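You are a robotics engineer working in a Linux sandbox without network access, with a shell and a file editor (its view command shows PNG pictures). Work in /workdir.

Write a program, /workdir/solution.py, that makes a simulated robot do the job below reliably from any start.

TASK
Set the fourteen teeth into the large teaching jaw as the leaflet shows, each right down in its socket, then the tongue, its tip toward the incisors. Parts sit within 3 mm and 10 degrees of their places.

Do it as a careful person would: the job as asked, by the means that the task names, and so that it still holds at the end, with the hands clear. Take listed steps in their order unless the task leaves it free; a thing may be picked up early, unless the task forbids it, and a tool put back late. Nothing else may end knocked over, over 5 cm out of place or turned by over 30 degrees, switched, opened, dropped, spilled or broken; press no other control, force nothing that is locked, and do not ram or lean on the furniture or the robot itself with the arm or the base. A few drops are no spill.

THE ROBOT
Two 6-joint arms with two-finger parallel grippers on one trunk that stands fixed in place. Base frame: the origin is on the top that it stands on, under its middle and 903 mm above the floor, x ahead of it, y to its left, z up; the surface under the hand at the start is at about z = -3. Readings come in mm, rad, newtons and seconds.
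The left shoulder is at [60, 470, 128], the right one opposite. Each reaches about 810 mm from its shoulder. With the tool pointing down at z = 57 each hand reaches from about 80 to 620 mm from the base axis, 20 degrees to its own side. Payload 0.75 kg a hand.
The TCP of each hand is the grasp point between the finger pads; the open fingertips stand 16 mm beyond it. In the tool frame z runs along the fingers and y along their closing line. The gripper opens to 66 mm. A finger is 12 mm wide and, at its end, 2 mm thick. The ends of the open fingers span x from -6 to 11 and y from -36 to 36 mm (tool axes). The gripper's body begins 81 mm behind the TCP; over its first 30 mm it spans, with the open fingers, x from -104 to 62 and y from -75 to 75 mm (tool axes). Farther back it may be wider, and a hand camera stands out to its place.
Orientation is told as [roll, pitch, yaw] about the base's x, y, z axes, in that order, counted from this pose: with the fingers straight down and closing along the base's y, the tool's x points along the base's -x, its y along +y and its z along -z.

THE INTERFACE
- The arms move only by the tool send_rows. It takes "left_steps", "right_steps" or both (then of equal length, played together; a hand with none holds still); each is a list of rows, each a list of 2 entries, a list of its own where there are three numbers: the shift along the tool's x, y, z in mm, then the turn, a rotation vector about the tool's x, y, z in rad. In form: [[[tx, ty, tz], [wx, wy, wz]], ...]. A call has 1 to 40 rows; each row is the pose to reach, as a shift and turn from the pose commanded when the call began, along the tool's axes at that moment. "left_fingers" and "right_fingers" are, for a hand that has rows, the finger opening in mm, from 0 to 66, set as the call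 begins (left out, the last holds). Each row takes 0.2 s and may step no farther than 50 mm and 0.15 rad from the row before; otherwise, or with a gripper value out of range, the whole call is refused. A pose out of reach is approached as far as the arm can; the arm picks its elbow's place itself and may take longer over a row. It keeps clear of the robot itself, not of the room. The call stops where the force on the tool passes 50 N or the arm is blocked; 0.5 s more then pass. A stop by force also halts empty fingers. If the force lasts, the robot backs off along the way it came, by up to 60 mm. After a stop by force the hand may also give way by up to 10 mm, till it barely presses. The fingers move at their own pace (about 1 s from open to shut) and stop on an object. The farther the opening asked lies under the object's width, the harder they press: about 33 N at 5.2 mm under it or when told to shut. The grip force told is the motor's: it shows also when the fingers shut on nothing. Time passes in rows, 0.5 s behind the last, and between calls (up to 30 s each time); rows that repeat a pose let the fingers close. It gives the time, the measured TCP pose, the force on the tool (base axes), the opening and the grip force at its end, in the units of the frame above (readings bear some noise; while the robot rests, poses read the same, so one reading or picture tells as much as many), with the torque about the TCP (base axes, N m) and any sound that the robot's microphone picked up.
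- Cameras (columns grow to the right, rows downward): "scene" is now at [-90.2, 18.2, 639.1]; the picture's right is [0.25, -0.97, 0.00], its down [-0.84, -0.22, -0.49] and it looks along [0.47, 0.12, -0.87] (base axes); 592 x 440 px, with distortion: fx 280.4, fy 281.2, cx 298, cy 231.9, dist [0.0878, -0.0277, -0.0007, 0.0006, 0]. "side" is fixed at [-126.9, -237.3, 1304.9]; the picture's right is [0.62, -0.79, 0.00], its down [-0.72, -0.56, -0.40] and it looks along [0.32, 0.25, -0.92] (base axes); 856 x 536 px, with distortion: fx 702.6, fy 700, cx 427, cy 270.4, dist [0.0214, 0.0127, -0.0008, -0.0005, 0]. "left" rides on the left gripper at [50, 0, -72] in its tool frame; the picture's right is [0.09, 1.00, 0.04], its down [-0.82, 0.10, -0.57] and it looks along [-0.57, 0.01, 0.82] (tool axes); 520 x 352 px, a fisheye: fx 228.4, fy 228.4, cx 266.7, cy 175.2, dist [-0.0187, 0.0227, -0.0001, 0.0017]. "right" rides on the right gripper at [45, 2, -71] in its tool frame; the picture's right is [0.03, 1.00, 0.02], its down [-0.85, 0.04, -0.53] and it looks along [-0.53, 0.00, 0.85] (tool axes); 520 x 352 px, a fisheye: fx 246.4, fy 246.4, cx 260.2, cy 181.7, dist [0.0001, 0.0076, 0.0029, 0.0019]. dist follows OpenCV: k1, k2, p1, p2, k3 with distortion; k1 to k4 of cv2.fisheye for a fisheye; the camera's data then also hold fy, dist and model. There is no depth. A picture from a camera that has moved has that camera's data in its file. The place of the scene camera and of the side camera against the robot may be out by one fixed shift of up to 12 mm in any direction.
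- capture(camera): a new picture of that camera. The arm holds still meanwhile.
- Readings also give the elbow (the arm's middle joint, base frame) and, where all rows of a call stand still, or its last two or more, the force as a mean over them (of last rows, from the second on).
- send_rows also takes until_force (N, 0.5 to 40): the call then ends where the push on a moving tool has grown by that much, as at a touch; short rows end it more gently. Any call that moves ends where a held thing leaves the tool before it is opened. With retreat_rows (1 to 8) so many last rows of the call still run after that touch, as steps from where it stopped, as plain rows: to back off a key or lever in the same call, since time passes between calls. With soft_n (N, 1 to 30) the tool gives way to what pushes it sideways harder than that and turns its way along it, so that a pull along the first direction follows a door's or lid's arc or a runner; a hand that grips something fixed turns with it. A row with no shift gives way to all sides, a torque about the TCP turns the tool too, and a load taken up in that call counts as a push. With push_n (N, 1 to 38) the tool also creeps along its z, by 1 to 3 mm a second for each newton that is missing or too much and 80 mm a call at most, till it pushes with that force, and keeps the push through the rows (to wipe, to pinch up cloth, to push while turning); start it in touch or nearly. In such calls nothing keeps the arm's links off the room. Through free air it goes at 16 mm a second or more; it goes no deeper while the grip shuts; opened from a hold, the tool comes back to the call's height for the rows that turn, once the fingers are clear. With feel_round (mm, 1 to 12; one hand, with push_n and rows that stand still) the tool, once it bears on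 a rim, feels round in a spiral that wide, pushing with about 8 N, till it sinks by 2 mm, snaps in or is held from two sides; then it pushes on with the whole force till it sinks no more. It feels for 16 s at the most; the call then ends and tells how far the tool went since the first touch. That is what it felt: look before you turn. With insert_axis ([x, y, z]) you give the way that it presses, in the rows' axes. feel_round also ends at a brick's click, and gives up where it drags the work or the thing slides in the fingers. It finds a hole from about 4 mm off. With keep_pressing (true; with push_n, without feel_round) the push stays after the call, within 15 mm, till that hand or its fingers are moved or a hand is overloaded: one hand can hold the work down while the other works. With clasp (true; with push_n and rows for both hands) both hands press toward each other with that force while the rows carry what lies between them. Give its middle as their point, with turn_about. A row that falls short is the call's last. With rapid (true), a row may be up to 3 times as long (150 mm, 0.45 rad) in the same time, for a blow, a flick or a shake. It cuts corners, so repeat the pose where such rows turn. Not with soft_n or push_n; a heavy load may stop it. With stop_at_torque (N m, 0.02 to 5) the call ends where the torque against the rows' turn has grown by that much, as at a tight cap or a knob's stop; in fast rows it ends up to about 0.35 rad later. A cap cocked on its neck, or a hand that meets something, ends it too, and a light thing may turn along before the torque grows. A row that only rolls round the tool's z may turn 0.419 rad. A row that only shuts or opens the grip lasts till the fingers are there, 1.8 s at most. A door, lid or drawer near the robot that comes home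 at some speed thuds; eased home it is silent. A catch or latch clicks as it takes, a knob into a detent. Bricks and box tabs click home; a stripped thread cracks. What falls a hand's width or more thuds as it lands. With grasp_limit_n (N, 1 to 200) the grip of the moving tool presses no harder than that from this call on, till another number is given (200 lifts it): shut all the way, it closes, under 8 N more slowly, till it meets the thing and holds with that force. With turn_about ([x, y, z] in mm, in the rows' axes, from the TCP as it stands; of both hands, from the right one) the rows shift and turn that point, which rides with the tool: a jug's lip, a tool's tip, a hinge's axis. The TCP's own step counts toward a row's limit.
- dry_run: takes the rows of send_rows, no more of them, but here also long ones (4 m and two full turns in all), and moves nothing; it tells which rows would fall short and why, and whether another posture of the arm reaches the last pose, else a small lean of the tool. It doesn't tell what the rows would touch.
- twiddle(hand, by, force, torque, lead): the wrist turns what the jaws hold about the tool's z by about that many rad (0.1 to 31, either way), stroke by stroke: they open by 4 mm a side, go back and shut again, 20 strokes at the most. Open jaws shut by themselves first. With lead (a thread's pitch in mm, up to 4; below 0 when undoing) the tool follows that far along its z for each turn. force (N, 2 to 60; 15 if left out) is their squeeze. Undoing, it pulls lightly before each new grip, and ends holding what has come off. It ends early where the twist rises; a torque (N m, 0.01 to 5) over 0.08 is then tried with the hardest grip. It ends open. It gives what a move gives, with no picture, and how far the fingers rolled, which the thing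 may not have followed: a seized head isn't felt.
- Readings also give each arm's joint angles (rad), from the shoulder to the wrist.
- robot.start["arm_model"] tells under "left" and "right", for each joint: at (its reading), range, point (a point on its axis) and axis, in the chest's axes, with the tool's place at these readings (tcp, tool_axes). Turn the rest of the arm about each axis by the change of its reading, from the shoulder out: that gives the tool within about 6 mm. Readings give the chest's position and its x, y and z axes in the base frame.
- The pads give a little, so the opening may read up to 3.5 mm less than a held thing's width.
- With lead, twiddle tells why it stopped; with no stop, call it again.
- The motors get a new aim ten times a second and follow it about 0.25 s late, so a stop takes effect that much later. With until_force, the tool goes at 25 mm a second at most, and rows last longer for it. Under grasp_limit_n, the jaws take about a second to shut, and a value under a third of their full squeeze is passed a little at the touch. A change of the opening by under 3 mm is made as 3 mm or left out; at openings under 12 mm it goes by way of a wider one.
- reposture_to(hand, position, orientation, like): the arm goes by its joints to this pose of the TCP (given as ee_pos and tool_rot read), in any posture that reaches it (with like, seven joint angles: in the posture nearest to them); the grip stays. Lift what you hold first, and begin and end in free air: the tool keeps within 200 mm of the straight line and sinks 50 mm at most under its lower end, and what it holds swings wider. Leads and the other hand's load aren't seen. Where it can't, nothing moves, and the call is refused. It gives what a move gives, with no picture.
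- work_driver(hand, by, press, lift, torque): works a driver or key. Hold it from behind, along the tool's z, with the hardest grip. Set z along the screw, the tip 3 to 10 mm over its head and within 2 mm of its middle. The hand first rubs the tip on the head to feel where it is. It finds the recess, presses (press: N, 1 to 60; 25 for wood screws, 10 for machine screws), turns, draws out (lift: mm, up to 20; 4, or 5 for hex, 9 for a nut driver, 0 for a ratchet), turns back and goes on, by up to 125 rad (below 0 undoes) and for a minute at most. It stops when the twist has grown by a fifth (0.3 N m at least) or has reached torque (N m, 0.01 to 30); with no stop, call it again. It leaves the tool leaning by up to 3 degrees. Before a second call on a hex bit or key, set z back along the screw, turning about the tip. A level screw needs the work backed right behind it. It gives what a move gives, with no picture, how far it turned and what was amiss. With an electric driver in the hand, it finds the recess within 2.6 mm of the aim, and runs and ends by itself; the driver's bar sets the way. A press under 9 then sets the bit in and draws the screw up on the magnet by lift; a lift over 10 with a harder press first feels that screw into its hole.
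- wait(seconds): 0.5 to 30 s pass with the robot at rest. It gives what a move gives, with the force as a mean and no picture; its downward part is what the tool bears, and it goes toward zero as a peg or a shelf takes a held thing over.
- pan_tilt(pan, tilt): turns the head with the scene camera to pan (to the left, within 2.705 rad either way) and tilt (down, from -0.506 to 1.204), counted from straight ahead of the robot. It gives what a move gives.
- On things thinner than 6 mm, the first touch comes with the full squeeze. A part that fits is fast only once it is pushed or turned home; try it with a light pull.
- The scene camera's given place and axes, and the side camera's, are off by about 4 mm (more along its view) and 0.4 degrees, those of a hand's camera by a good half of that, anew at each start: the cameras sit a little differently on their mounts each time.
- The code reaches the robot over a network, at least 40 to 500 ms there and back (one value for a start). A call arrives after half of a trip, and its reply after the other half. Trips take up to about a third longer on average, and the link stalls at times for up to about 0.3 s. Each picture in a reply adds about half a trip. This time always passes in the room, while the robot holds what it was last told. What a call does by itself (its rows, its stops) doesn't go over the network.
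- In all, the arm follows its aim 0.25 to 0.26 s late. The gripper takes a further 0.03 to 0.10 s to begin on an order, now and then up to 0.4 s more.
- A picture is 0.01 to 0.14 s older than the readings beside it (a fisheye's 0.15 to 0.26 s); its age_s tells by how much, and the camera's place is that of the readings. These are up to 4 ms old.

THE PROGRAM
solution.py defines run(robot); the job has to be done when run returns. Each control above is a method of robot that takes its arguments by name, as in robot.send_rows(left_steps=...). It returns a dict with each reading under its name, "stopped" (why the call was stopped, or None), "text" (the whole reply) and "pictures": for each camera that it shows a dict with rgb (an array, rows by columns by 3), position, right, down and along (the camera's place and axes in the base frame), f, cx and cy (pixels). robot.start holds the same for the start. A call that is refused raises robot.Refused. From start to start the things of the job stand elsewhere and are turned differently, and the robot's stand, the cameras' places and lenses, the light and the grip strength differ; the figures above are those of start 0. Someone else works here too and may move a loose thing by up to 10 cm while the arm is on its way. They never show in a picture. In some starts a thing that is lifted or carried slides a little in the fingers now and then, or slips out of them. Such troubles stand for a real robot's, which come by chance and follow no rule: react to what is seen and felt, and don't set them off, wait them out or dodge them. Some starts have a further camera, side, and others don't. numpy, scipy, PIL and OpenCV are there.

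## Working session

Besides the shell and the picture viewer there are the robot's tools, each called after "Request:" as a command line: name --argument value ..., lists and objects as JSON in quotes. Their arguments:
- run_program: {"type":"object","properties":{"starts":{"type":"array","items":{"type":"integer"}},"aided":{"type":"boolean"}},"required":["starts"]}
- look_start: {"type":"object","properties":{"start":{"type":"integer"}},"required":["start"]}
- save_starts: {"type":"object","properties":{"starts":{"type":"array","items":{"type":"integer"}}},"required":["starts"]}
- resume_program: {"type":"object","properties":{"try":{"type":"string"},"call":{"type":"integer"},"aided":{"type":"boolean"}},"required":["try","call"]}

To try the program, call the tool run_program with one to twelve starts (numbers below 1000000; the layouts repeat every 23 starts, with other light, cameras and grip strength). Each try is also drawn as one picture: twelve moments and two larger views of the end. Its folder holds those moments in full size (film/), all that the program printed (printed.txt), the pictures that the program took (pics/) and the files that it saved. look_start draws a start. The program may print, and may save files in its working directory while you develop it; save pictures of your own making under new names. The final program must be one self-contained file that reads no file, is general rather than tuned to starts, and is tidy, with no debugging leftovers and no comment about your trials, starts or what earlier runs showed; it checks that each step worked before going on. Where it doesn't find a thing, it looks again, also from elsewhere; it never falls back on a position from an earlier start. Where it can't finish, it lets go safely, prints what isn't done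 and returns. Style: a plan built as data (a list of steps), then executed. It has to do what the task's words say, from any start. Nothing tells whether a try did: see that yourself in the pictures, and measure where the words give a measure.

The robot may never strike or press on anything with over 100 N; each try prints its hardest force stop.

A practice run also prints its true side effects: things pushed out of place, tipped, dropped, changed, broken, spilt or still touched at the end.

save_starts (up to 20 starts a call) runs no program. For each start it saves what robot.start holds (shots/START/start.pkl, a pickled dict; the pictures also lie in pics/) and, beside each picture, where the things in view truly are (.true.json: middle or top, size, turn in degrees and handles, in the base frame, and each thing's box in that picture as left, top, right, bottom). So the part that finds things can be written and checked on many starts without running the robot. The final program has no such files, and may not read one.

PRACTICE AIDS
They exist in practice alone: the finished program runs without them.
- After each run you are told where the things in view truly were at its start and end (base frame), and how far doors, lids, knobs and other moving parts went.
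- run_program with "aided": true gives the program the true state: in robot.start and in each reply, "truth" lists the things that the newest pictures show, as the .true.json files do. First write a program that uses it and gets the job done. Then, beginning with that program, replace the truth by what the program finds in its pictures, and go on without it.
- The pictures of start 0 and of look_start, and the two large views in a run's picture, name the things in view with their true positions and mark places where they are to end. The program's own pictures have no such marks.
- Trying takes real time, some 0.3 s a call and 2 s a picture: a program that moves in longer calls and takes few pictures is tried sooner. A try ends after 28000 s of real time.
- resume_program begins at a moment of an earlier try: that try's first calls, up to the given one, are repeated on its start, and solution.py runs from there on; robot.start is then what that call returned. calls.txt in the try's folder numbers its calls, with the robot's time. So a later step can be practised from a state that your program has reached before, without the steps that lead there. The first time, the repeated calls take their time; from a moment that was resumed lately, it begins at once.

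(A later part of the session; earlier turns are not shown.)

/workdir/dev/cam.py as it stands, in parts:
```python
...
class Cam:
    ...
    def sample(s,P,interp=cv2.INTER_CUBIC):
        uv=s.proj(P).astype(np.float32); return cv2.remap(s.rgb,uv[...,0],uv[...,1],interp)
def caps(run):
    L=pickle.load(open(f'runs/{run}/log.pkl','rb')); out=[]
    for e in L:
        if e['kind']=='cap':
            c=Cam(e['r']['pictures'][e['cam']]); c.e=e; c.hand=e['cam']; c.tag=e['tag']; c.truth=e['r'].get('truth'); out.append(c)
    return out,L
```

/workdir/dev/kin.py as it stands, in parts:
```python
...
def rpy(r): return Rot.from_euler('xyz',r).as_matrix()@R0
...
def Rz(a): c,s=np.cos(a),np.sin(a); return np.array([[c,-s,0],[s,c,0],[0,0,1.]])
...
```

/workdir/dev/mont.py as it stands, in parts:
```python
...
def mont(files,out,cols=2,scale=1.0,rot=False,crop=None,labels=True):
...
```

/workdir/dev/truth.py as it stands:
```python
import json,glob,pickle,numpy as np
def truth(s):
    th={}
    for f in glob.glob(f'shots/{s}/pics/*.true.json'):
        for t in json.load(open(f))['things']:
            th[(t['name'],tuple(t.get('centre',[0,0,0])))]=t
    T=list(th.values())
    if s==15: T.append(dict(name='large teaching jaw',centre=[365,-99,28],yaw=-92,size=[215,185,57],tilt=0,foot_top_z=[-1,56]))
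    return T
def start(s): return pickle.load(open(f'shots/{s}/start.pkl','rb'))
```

View /workdir/v/a.png

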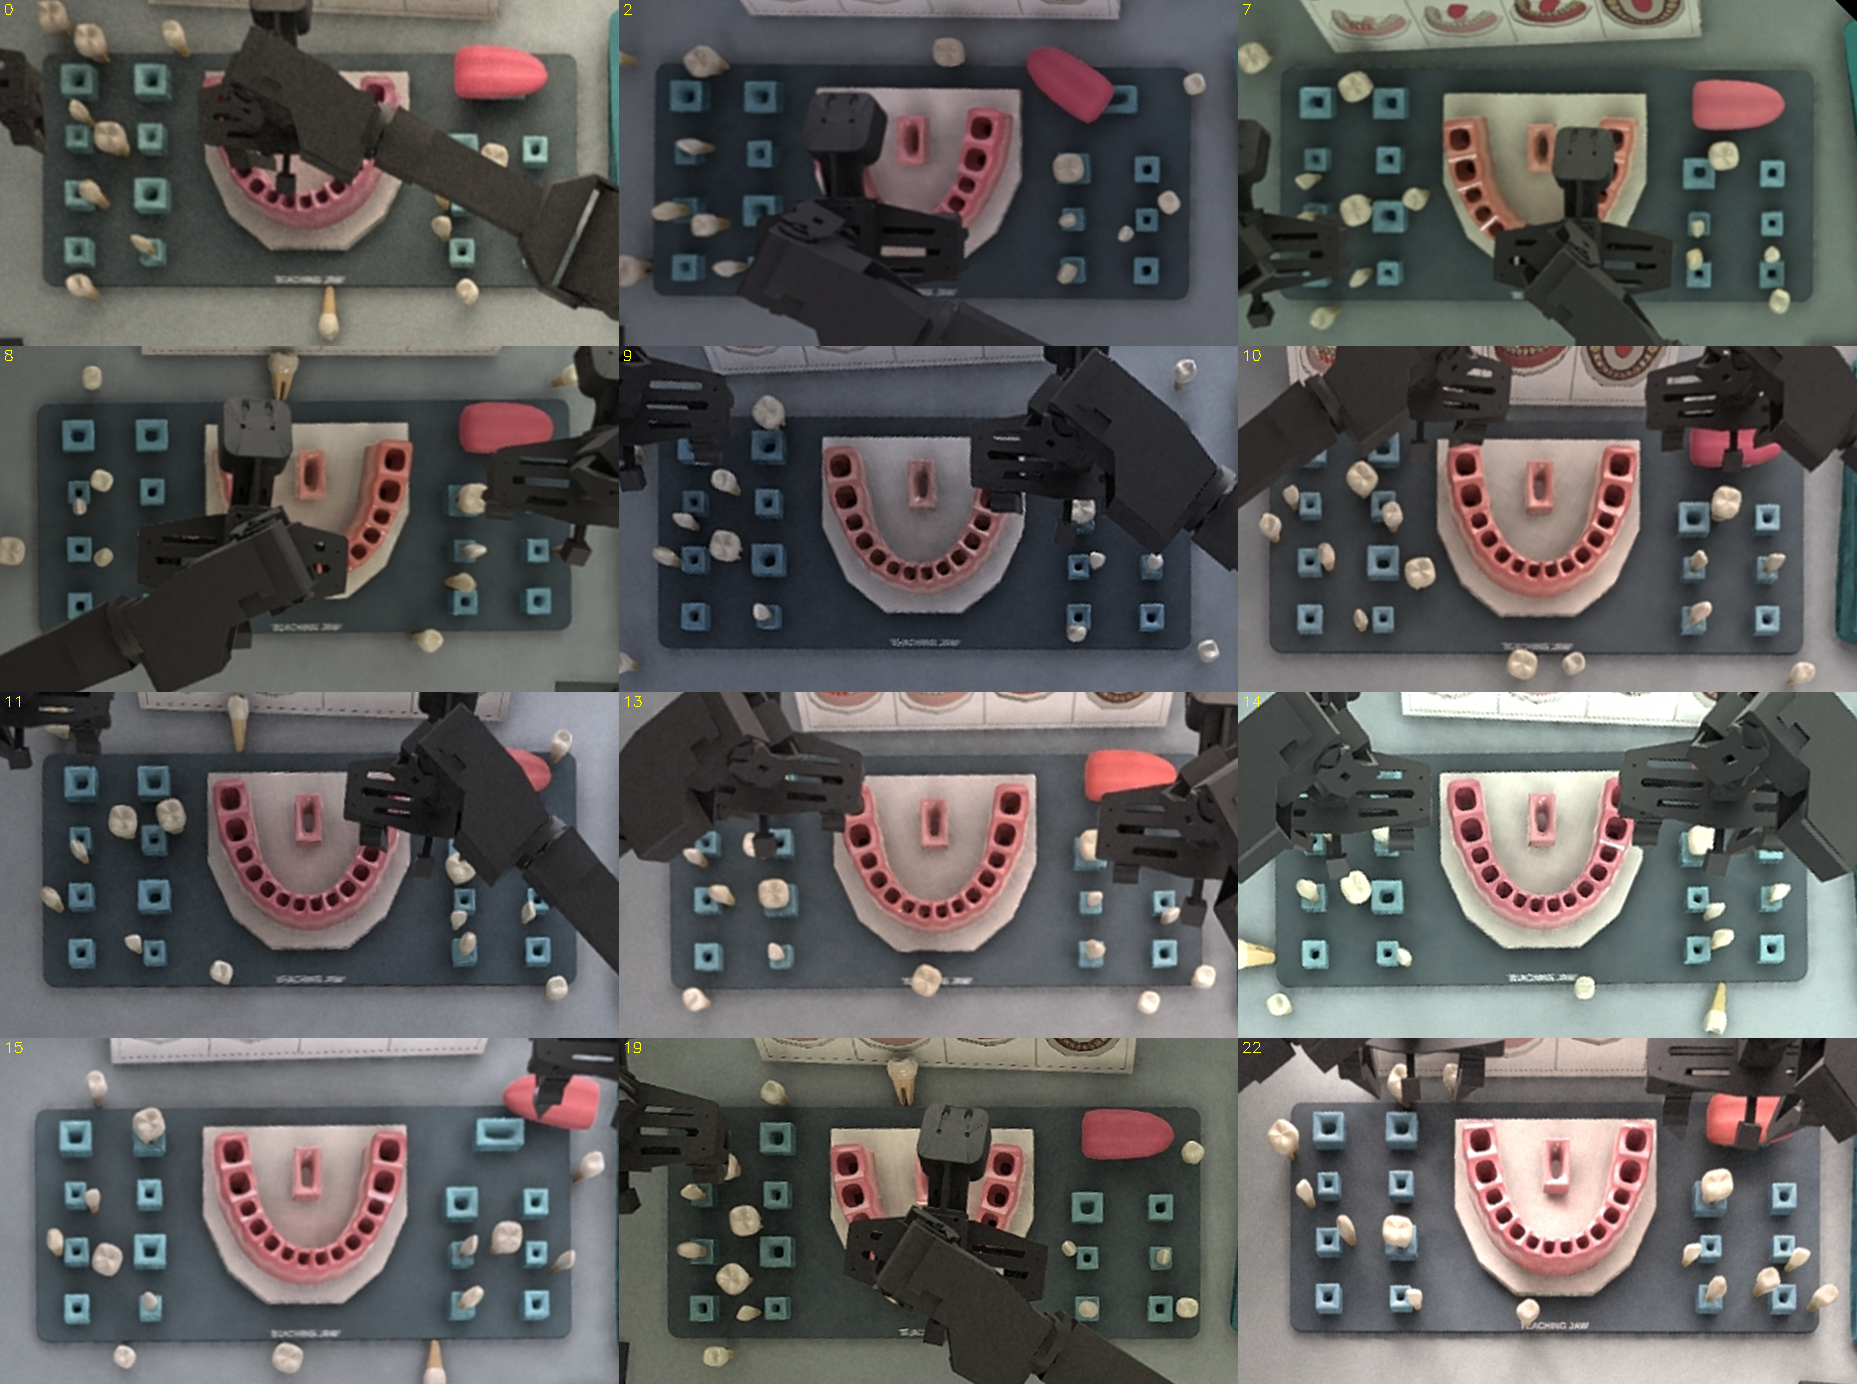

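```bash
cd /workdir; cat > dev/t2.py <<'E'
import sys; sys.path.insert(0,'dev')
from cam import *; from mont import mont
C,L=caps('006_start15')
def crops(r,box): return [c.rgb[box[1]:box[3],box[0]:box[2],::-1] for c in C[r[0]:r[1]]]
b=(200,70,320,200)
mont(crops((18,30),b)+crops((30,42),b)+crops((42,54),b),'v/a.png',8,2)
mont(crops((106,150),(205,70,325,190)),'v/b.png',8,2)
mont(crops((72,83),(100,0,420,300)),'v/c.png',4,1.5)
E
python3 dev/t2.py
```

```text
(no output)
```

View /workdir/v/a.png

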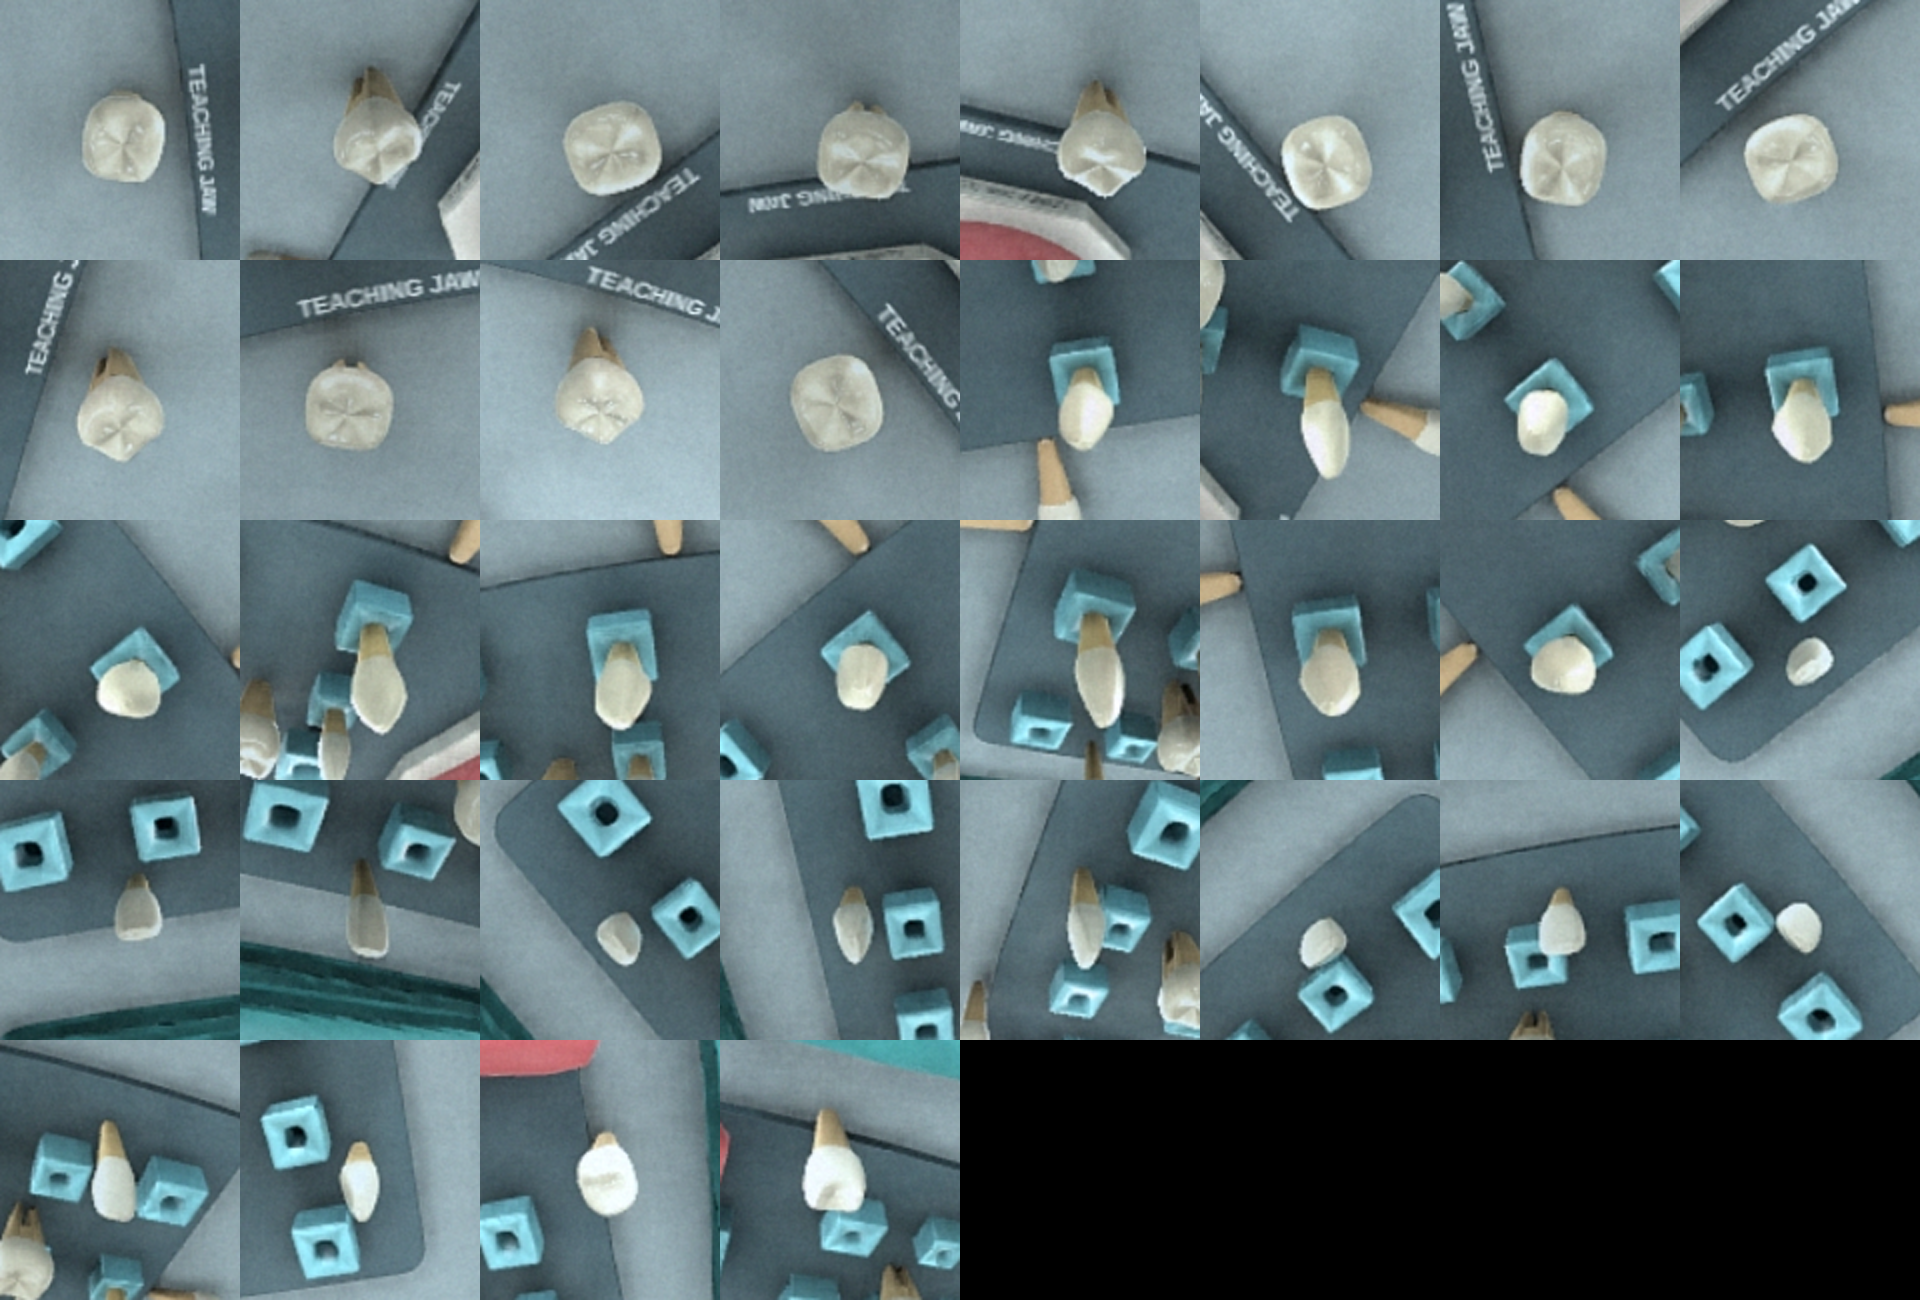

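View /workdir/v/c.png

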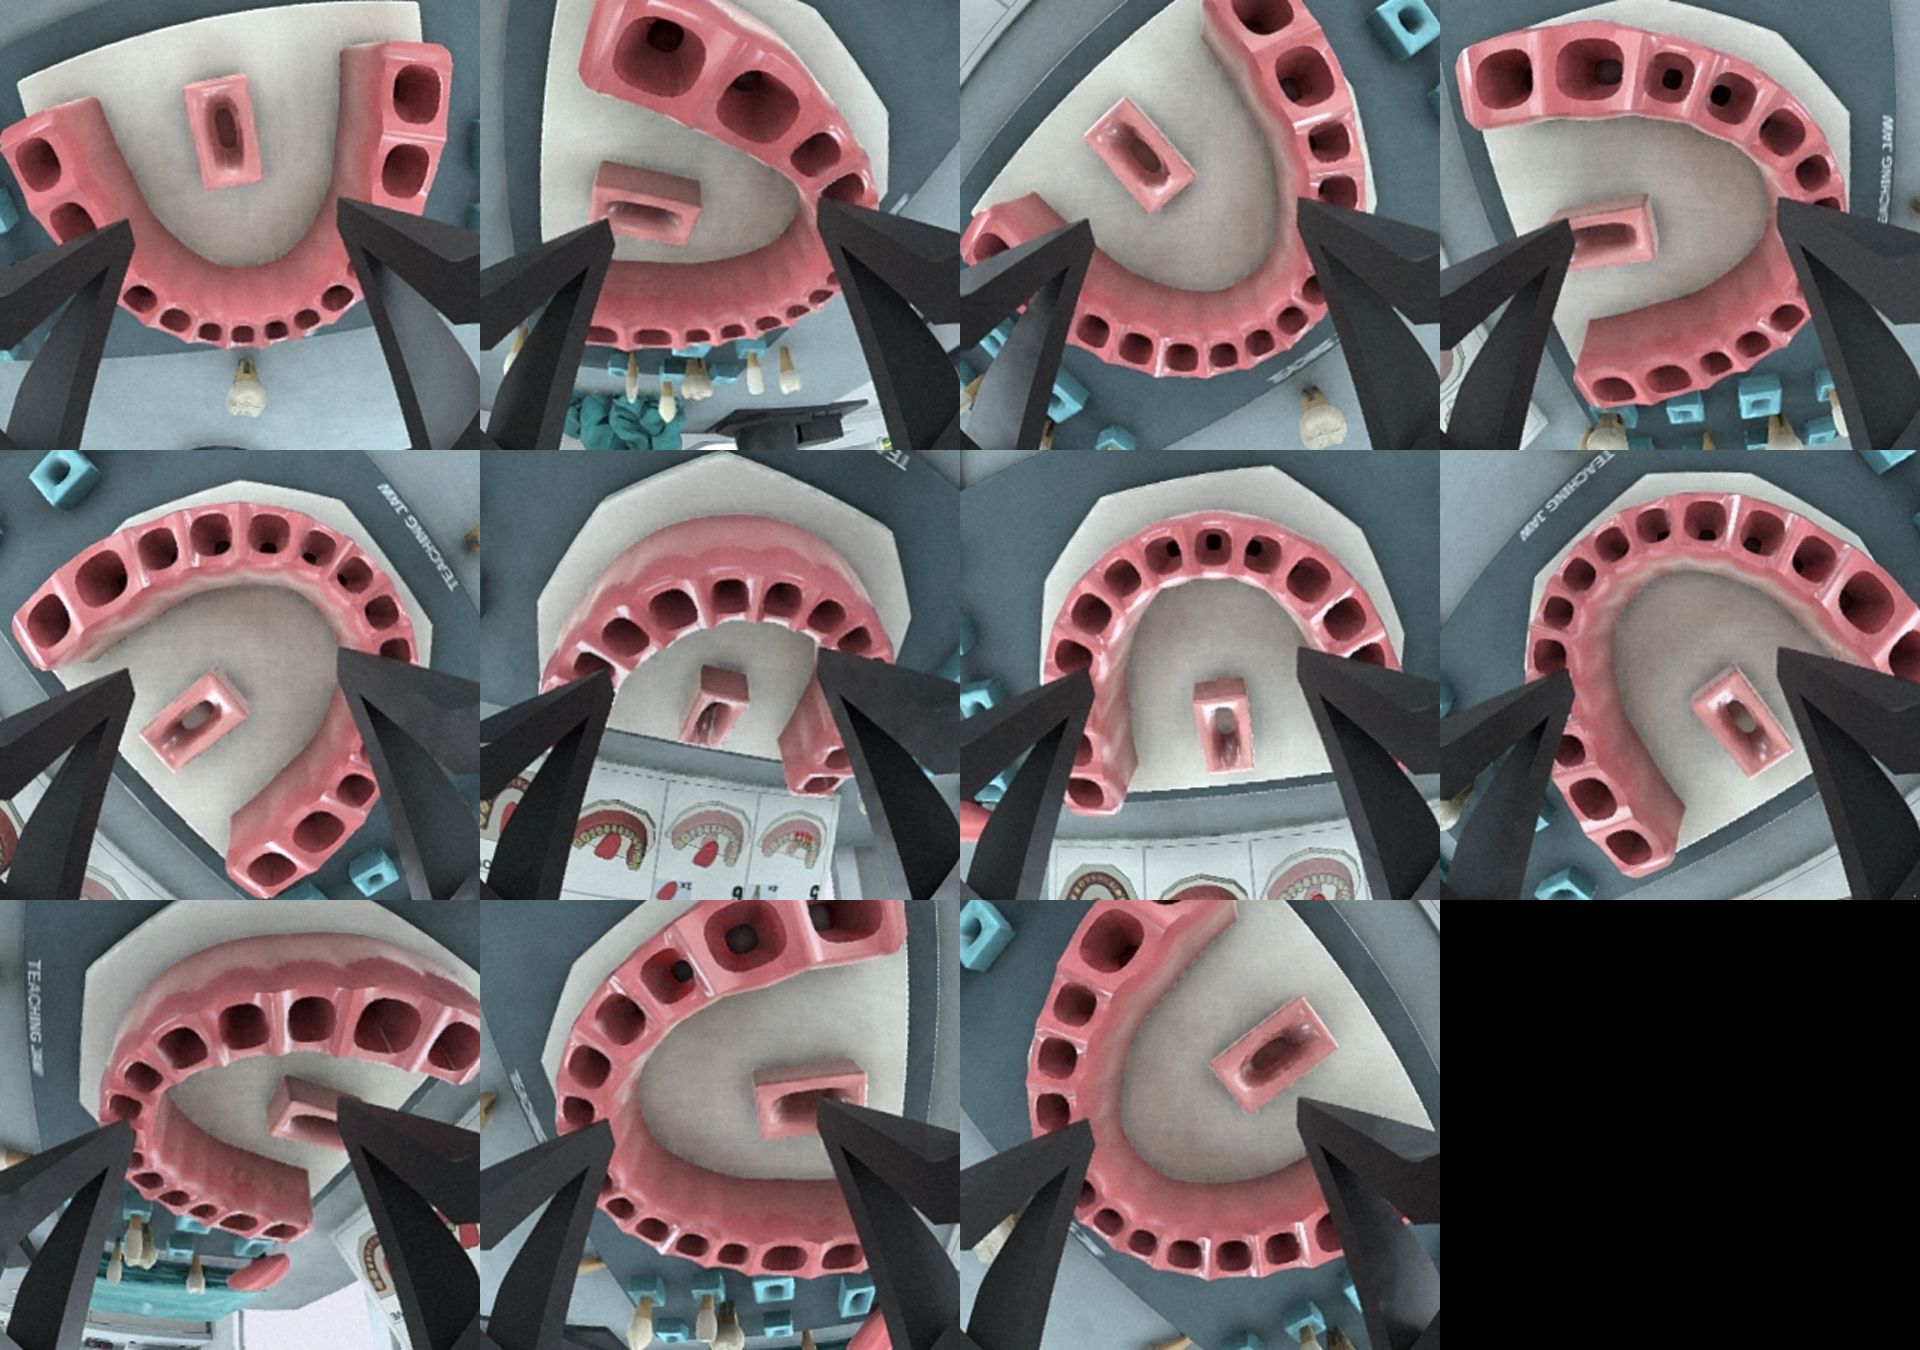

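Request:
save_starts --starts '[23,24,46,1000,50005]'

```text
shots/23: start.pkl, pics/000_scene.true.json, pics/000_right.true.json, pics/000_left.true.json, pics/000_side.true.json
shots/24: start.pkl, pics/000_scene.true.json, pics/000_right.true.json, pics/000_left.true.json, pics/000_side.true.json
shots/46: start.pkl, pics/000_scene.true.json, pics/000_right.true.json, pics/000_left.true.json, pics/000_side.true.json
shots/1000: start.pkl, pics/000_scene.true.json, pics/000_right.true.json, pics/000_left.true.json, pics/000_side.true.json
shots/50005: start.pkl, pics/000_scene.true.json, pics/000_right.true.json, pics/000_left.true.json, pics/000_side.true.json
```

```bash
cd /workdir; python3 -c "
import sys; sys.path.insert(0,'dev')
from truth import *
for s in (0,23,46,1,24,1000,11,50005,3):
    st=start(s)
    print(s,s%23,list(st['pictures']),[(t['name'][6:9],[int(x) for x in t['centre']],int(t['yaw']),t['tilt']) for t in sorted(truth(s),key=lambda t:(t['name'],t['centre'])) if 'size' in t][::3], st['pictures']['right']['f'])
for s in list(range(23)):
    st=start(s)
    from kin import *
    o=[]
    for h in ('left','right'):
        p=st['pictures'][h]; R=rpy(st[h+'_tool_rot']); o.append((((p['position']-np.array(st[h+'_ee_pos']))@R).round().tolist(),(p['along']@R).round(2).tolist(),(p['right']@R).round(2).tolist(),p['f'],p['rgb'].shape[:2]))
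    print(s,o)
"
```

```text
0 0 ['scene', 'right', 'left', 'side'] [('can', [268, -122, 39], 102, 0), ('inc', [287, -205, 34], -163, 0), ('mol', [341, -180, 32], -16, 0), ('mol', [511, 304, 24], -179, 0), ('pre', [214, 278, 27], -169, 0), ('ton', [440, -189, 31], -91, 0)] 246.4
23 0 ['scene', 'right', 'left', 'side'] [('can', [268, -122, 39], 102, 0), ('inc', [287, -205, 34], -163, 0), ('mol', [341, -180, 32], -16, 0), ('mol', [511, 304, 24], -179, 0), ('pre', [214, 278, 27], -169, 0), ('ton', [440, -189, 31], -91, 0)] 235.7
46 0 ['scene', 'right', 'left', 'side'] [('can', [268, -122, 39], 102, 0), ('inc', [287, -205, 34], -163, 0), ('mol', [341, -180, 32], -16, 0), ('mol', [511, 304, 24], -179, 0), ('pre', [214, 278, 27], -169, 0), ('ton', [440, -189, 31], -91, 0)] 236.5
1 1 ['scene', 'right', 'left', 'side'] [('can', [246, -210, 36], -137, 0), ('inc', [286, -233, 27], 113, 0), ('mol', [330, 127, 29], -104, 0), ('mol', [424, 162, 25], -49, 0), ('pre', [239, -318, 28], -138, 0), ('ton', [431, -266, 24], -94, 0)] 249.7
24 1 ['scene', 'right', 'left', 'side'] [('can', [246, -210, 36], -137, 0), ('inc', [286, -233, 27], 113, 0), ('mol', [330, 127, 29], -104, 0), ('mol', [424, 162, 25], -49, 0), ('pre', [239, -318, 28], -138, 0), ('ton', [431, -266, 24], -94, 0)] 249.1
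1000 11 ['scene', 'right', 'left', 'side'] [('can', [273, 238, 35], 48, 0), ('inc', [307, -191, 29], -80, 0), ('mol', [359, -187, 27], 35, 0), ('mol', [466, 259, 20], 174, 0), ('pre', [493, 68, 13], 89, 63), ('ton', [467, -223, 26], -83, 0)] 248.8
11 11 ['scene', 'right', 'left', 'side'] [('can', [273, 238, 35], 48, 0), ('inc', [307, -191, 29], -80, 0), ('mol', [359, -187, 27], 35, 0), ('mol', [466, 259, 20], 174, 0), ('pre', [493, 68, 13], 89, 64), ('ton', [467, -223, 26], -83, 0)] 249.0
50005 3 ['scene', 'right', 'left', 'side'] [('can', [247, -258, 41], 63, 0), ('inc', [277, -261, 32], -84, 0), ('mol', [208, 237, 22], 132, 0), ('mol', [442, 141, 30], -101, 0), ('pre', [347, 231, 25], -148, 0), ('ton', [440, -298, 29], -88, 0)] 231.3
3 3 ['scene', 'right', 'left', 'side'] [('can', [246, -258, 41], 63, 0), ('inc', [277, -261, 32], -84, 0), ('mol', [208, 237, 22], 132, 0), ('mol', [443, 141, 30], -101, 0), ('pre', [347, 231, 25], -148, 0), ('ton', [440, -298, 29], -88, 0)] 236.0
0 [([50.0, 1.0, -73.0], [-0.57, 0.01, 0.82], [0.09, 1.0, 0.04], 228.4, (352, 520)), ([45.0, 2.0, -71.0], [-0.53, -0.0, 0.85], [0.03, 1.0, 0.03], 246.4, (352, 520))]
1 [([50.0, 1.0, -71.0], [-0.6, 0.02, 0.8], [0.06, 1.0, 0.02], 255.9, (352, 520)), ([55.0, 6.0, -76.0], [-0.56, -0.01, 0.83], [-0.03, 1.0, -0.01], 249.7, (352, 520))]
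2 [([51.0, -9.0, -75.0], [-0.57, 0.03, 0.82], [0.0, 1.0, -0.04], 241.0, (352, 520)), ([54.0, 5.0, -74.0], [-0.63, -0.1, 0.77], [-0.09, 0.99, 0.06], 234.7, (352, 520))]
3 [([52.0, 2.0, -71.0], [-0.64, 0.0, 0.77], [-0.04, 1.0, -0.03], 224.0, (352, 520)), ([56.0, -0.0, -76.0], [-0.5, -0.09, 0.86], [-0.12, 0.99, 0.03], 236.0, (352, 520))]
4 [([47.0, -6.0, -70.0], [-0.51, 0.07, 0.86], [0.12, 0.99, -0.01], 221.4, (352, 520)), ([51.0, 6.0, -73.0], [-0.63, 0.03, 0.78], [-0.0, 1.0, -0.04], 235.7, (352, 520))]
5 [([50.0, 1.0, -70.0], [-0.53, 0.05, 0.85], [0.02, 1.0, -0.05], 248.1, (352, 520)), ([46.0, 5.0, -71.0], [-0.55, -0.08, 0.83], [-0.12, 0.99, 0.02], 225.7, (352, 520))]
6 [([47.0, 2.0, -74.0], [-0.6, -0.03, 0.8], [-0.05, 1.0, 0.01], 251.0, (352, 520)), ([44.0, -0.0, -73.0], [-0.58, -0.01, 0.81], [-0.03, 1.0, -0.01], 234.5, (352, 520))]
7 [([49.0, 2.0, -72.0], [-0.59, 0.0, 0.81], [0.12, 0.99, 0.09], 243.4, (352, 520)), ([50.0, 3.0, -71.0], [-0.58, -0.06, 0.81], [-0.04, 1.0, 0.04], 225.0, (352, 520))]
8 [([49.0, -2.0, -75.0], [-0.51, 0.07, 0.86], [0.14, 0.99, 0.0], 229.3, (352, 520)), ([51.0, 8.0, -73.0], [-0.5, -0.08, 0.86], [-0.14, 0.99, 0.01], 231.1, (352, 520))]
9 [([46.0, -5.0, -75.0], [-0.54, 0.01, 0.84], [0.11, 0.99, 0.06], 251.8, (352, 520)), ([51.0, 8.0, -71.0], [-0.51, -0.08, 0.86], [-0.17, 0.99, -0.01], 221.5, (352, 520))]
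10 [([47.0, -1.0, -74.0], [-0.57, 0.03, 0.82], [0.1, 0.99, 0.03], 218.5, (352, 520)), ([55.0, -2.0, -75.0], [-0.53, -0.04, 0.85], [-0.01, 1.0, 0.04], 241.9, (352, 520))]
11 [([49.0, 2.0, -72.0], [-0.64, 0.01, 0.77], [0.01, 1.0, -0.0], 243.6, (352, 520)), ([49.0, 4.0, -72.0], [-0.62, -0.09, 0.78], [-0.12, 0.99, 0.03], 249.0, (352, 520))]
12 [([56.0, 3.0, -76.0], [-0.52, -0.02, 0.85], [-0.04, 1.0, 0.0], 235.3, (352, 520)), ([53.0, -3.0, -76.0], [-0.54, -0.01, 0.84], [-0.06, 1.0, -0.02], 249.3, (352, 520))]
13 [([53.0, 2.0, -76.0], [-0.57, -0.03, 0.82], [0.09, 0.99, 0.1], 230.5, (352, 520)), ([47.0, 7.0, -70.0], [-0.57, -0.09, 0.82], [-0.18, 0.98, -0.02], 250.4, (352, 520))]
14 [([52.0, -3.0, -76.0], [-0.59, -0.01, 0.81], [0.04, 1.0, 0.04], 251.6, (352, 520)), ([50.0, 0.0, -70.0], [-0.5, -0.07, 0.86], [-0.04, 1.0, 0.06], 255.0, (352, 520))]
15 [([51.0, 4.0, -72.0], [-0.56, 0.05, 0.83], [0.13, 0.99, 0.03], 218.6, (352, 520)), ([47.0, 9.0, -76.0], [-0.51, -0.08, 0.86], [-0.11, 0.99, 0.02], 223.4, (352, 520))]
16 [([53.0, -2.0, -75.0], [-0.54, 0.08, 0.83], [0.04, 1.0, -0.07], 233.2, (352, 520)), ([53.0, 7.0, -72.0], [-0.55, -0.07, 0.83], [-0.07, 1.0, 0.04], 252.9, (352, 520))]
17 [([48.0, 4.0, -76.0], [-0.51, -0.03, 0.86], [0.05, 1.0, 0.06], 245.0, (352, 520)), ([47.0, -3.0, -74.0], [-0.59, -0.03, 0.8], [-0.02, 1.0, 0.03], 221.3, (352, 520))]
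18 [([47.0, -6.0, -73.0], [-0.6, 0.1, 0.79], [0.09, 0.99, -0.06], 238.3, (352, 520)), ([51.0, 4.0, -70.0], [-0.57, -0.03, 0.82], [0.03, 1.0, 0.05], 229.8, (352, 520))]
19 [([52.0, -1.0, -73.0], [-0.53, -0.03, 0.85], [0.08, 0.99, 0.09], 251.0, (352, 520)), ([52.0, 4.0, -74.0], [-0.57, -0.04, 0.82], [-0.03, 1.0, 0.02], 218.7, (352, 520))]
20 [([51.0, 2.0, -67.0], [-0.5, 0.01, 0.86], [-0.03, 1.0, -0.02], 268.3, (352, 520)), ([46.0, 4.0, -75.0], [-0.57, -0.06, 0.82], [0.01, 1.0, 0.07], 228.7, (352, 520))]
21 [([51.0, 4.0, -73.0], [-0.59, -0.0, 0.81], [0.06, 1.0, 0.04], 245.4, (352, 520)), ([50.0, 7.0, -76.0], [-0.51, -0.01, 0.86], [-0.11, 0.99, -0.05], 249.8, (352, 520))]
22 [([48.0, -2.0, -71.0], [-0.57, -0.0, 0.82], [0.01, 1.0, 0.01], 227.5, (352, 520)), ([53.0, -2.0, -73.0], [-0.56, -0.02, 0.83], [-0.14, 0.99, -0.07], 244.3, (352, 520))]
```

```bash
cd /workdir; cat > dev/t4.py <<'E'
import sys; sys.path.insert(0,'dev')
from cam import *; from mont import mont; from truth import *; from kin import *
C,L=caps('006_start15')
c=Cam(L[0]['r']['pictures']['side']); sc=215/222
u,v=np.meshgrid(np.arange(-310,310,.4),np.arange(-160,160,.4))
ims=[]
for z in (0,15):
    P=np.stack([u*sc,-v*sc,u*0+z],-1)@Rz(np.radians(-92)).T+[365,-99,-1]
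    im=c.sample(P)[...,::-1].copy()
    for x in range(-300,301,50): cv2.line(im,(int((x+310)/.4),0),(int((x+310)/.4),20),(0,255,255)); cv2.putText(im,str(x),(int((x+310)/.4),30),0,0.4,(0,255,255))
    for y in range(-150,151,50): cv2.line(im,(0,int((160-y)/.4)),(20,int((160-y)/.4)),(0,255,255)); cv2.putText(im,str(y),(22,int((160-y)/.4)),0,0.4,(0,255,255))
    ims.append(im)
mont(ims[1:],'v/a.png',1,1)
E
python3 dev/t4.py
```

```text
(no output)
```

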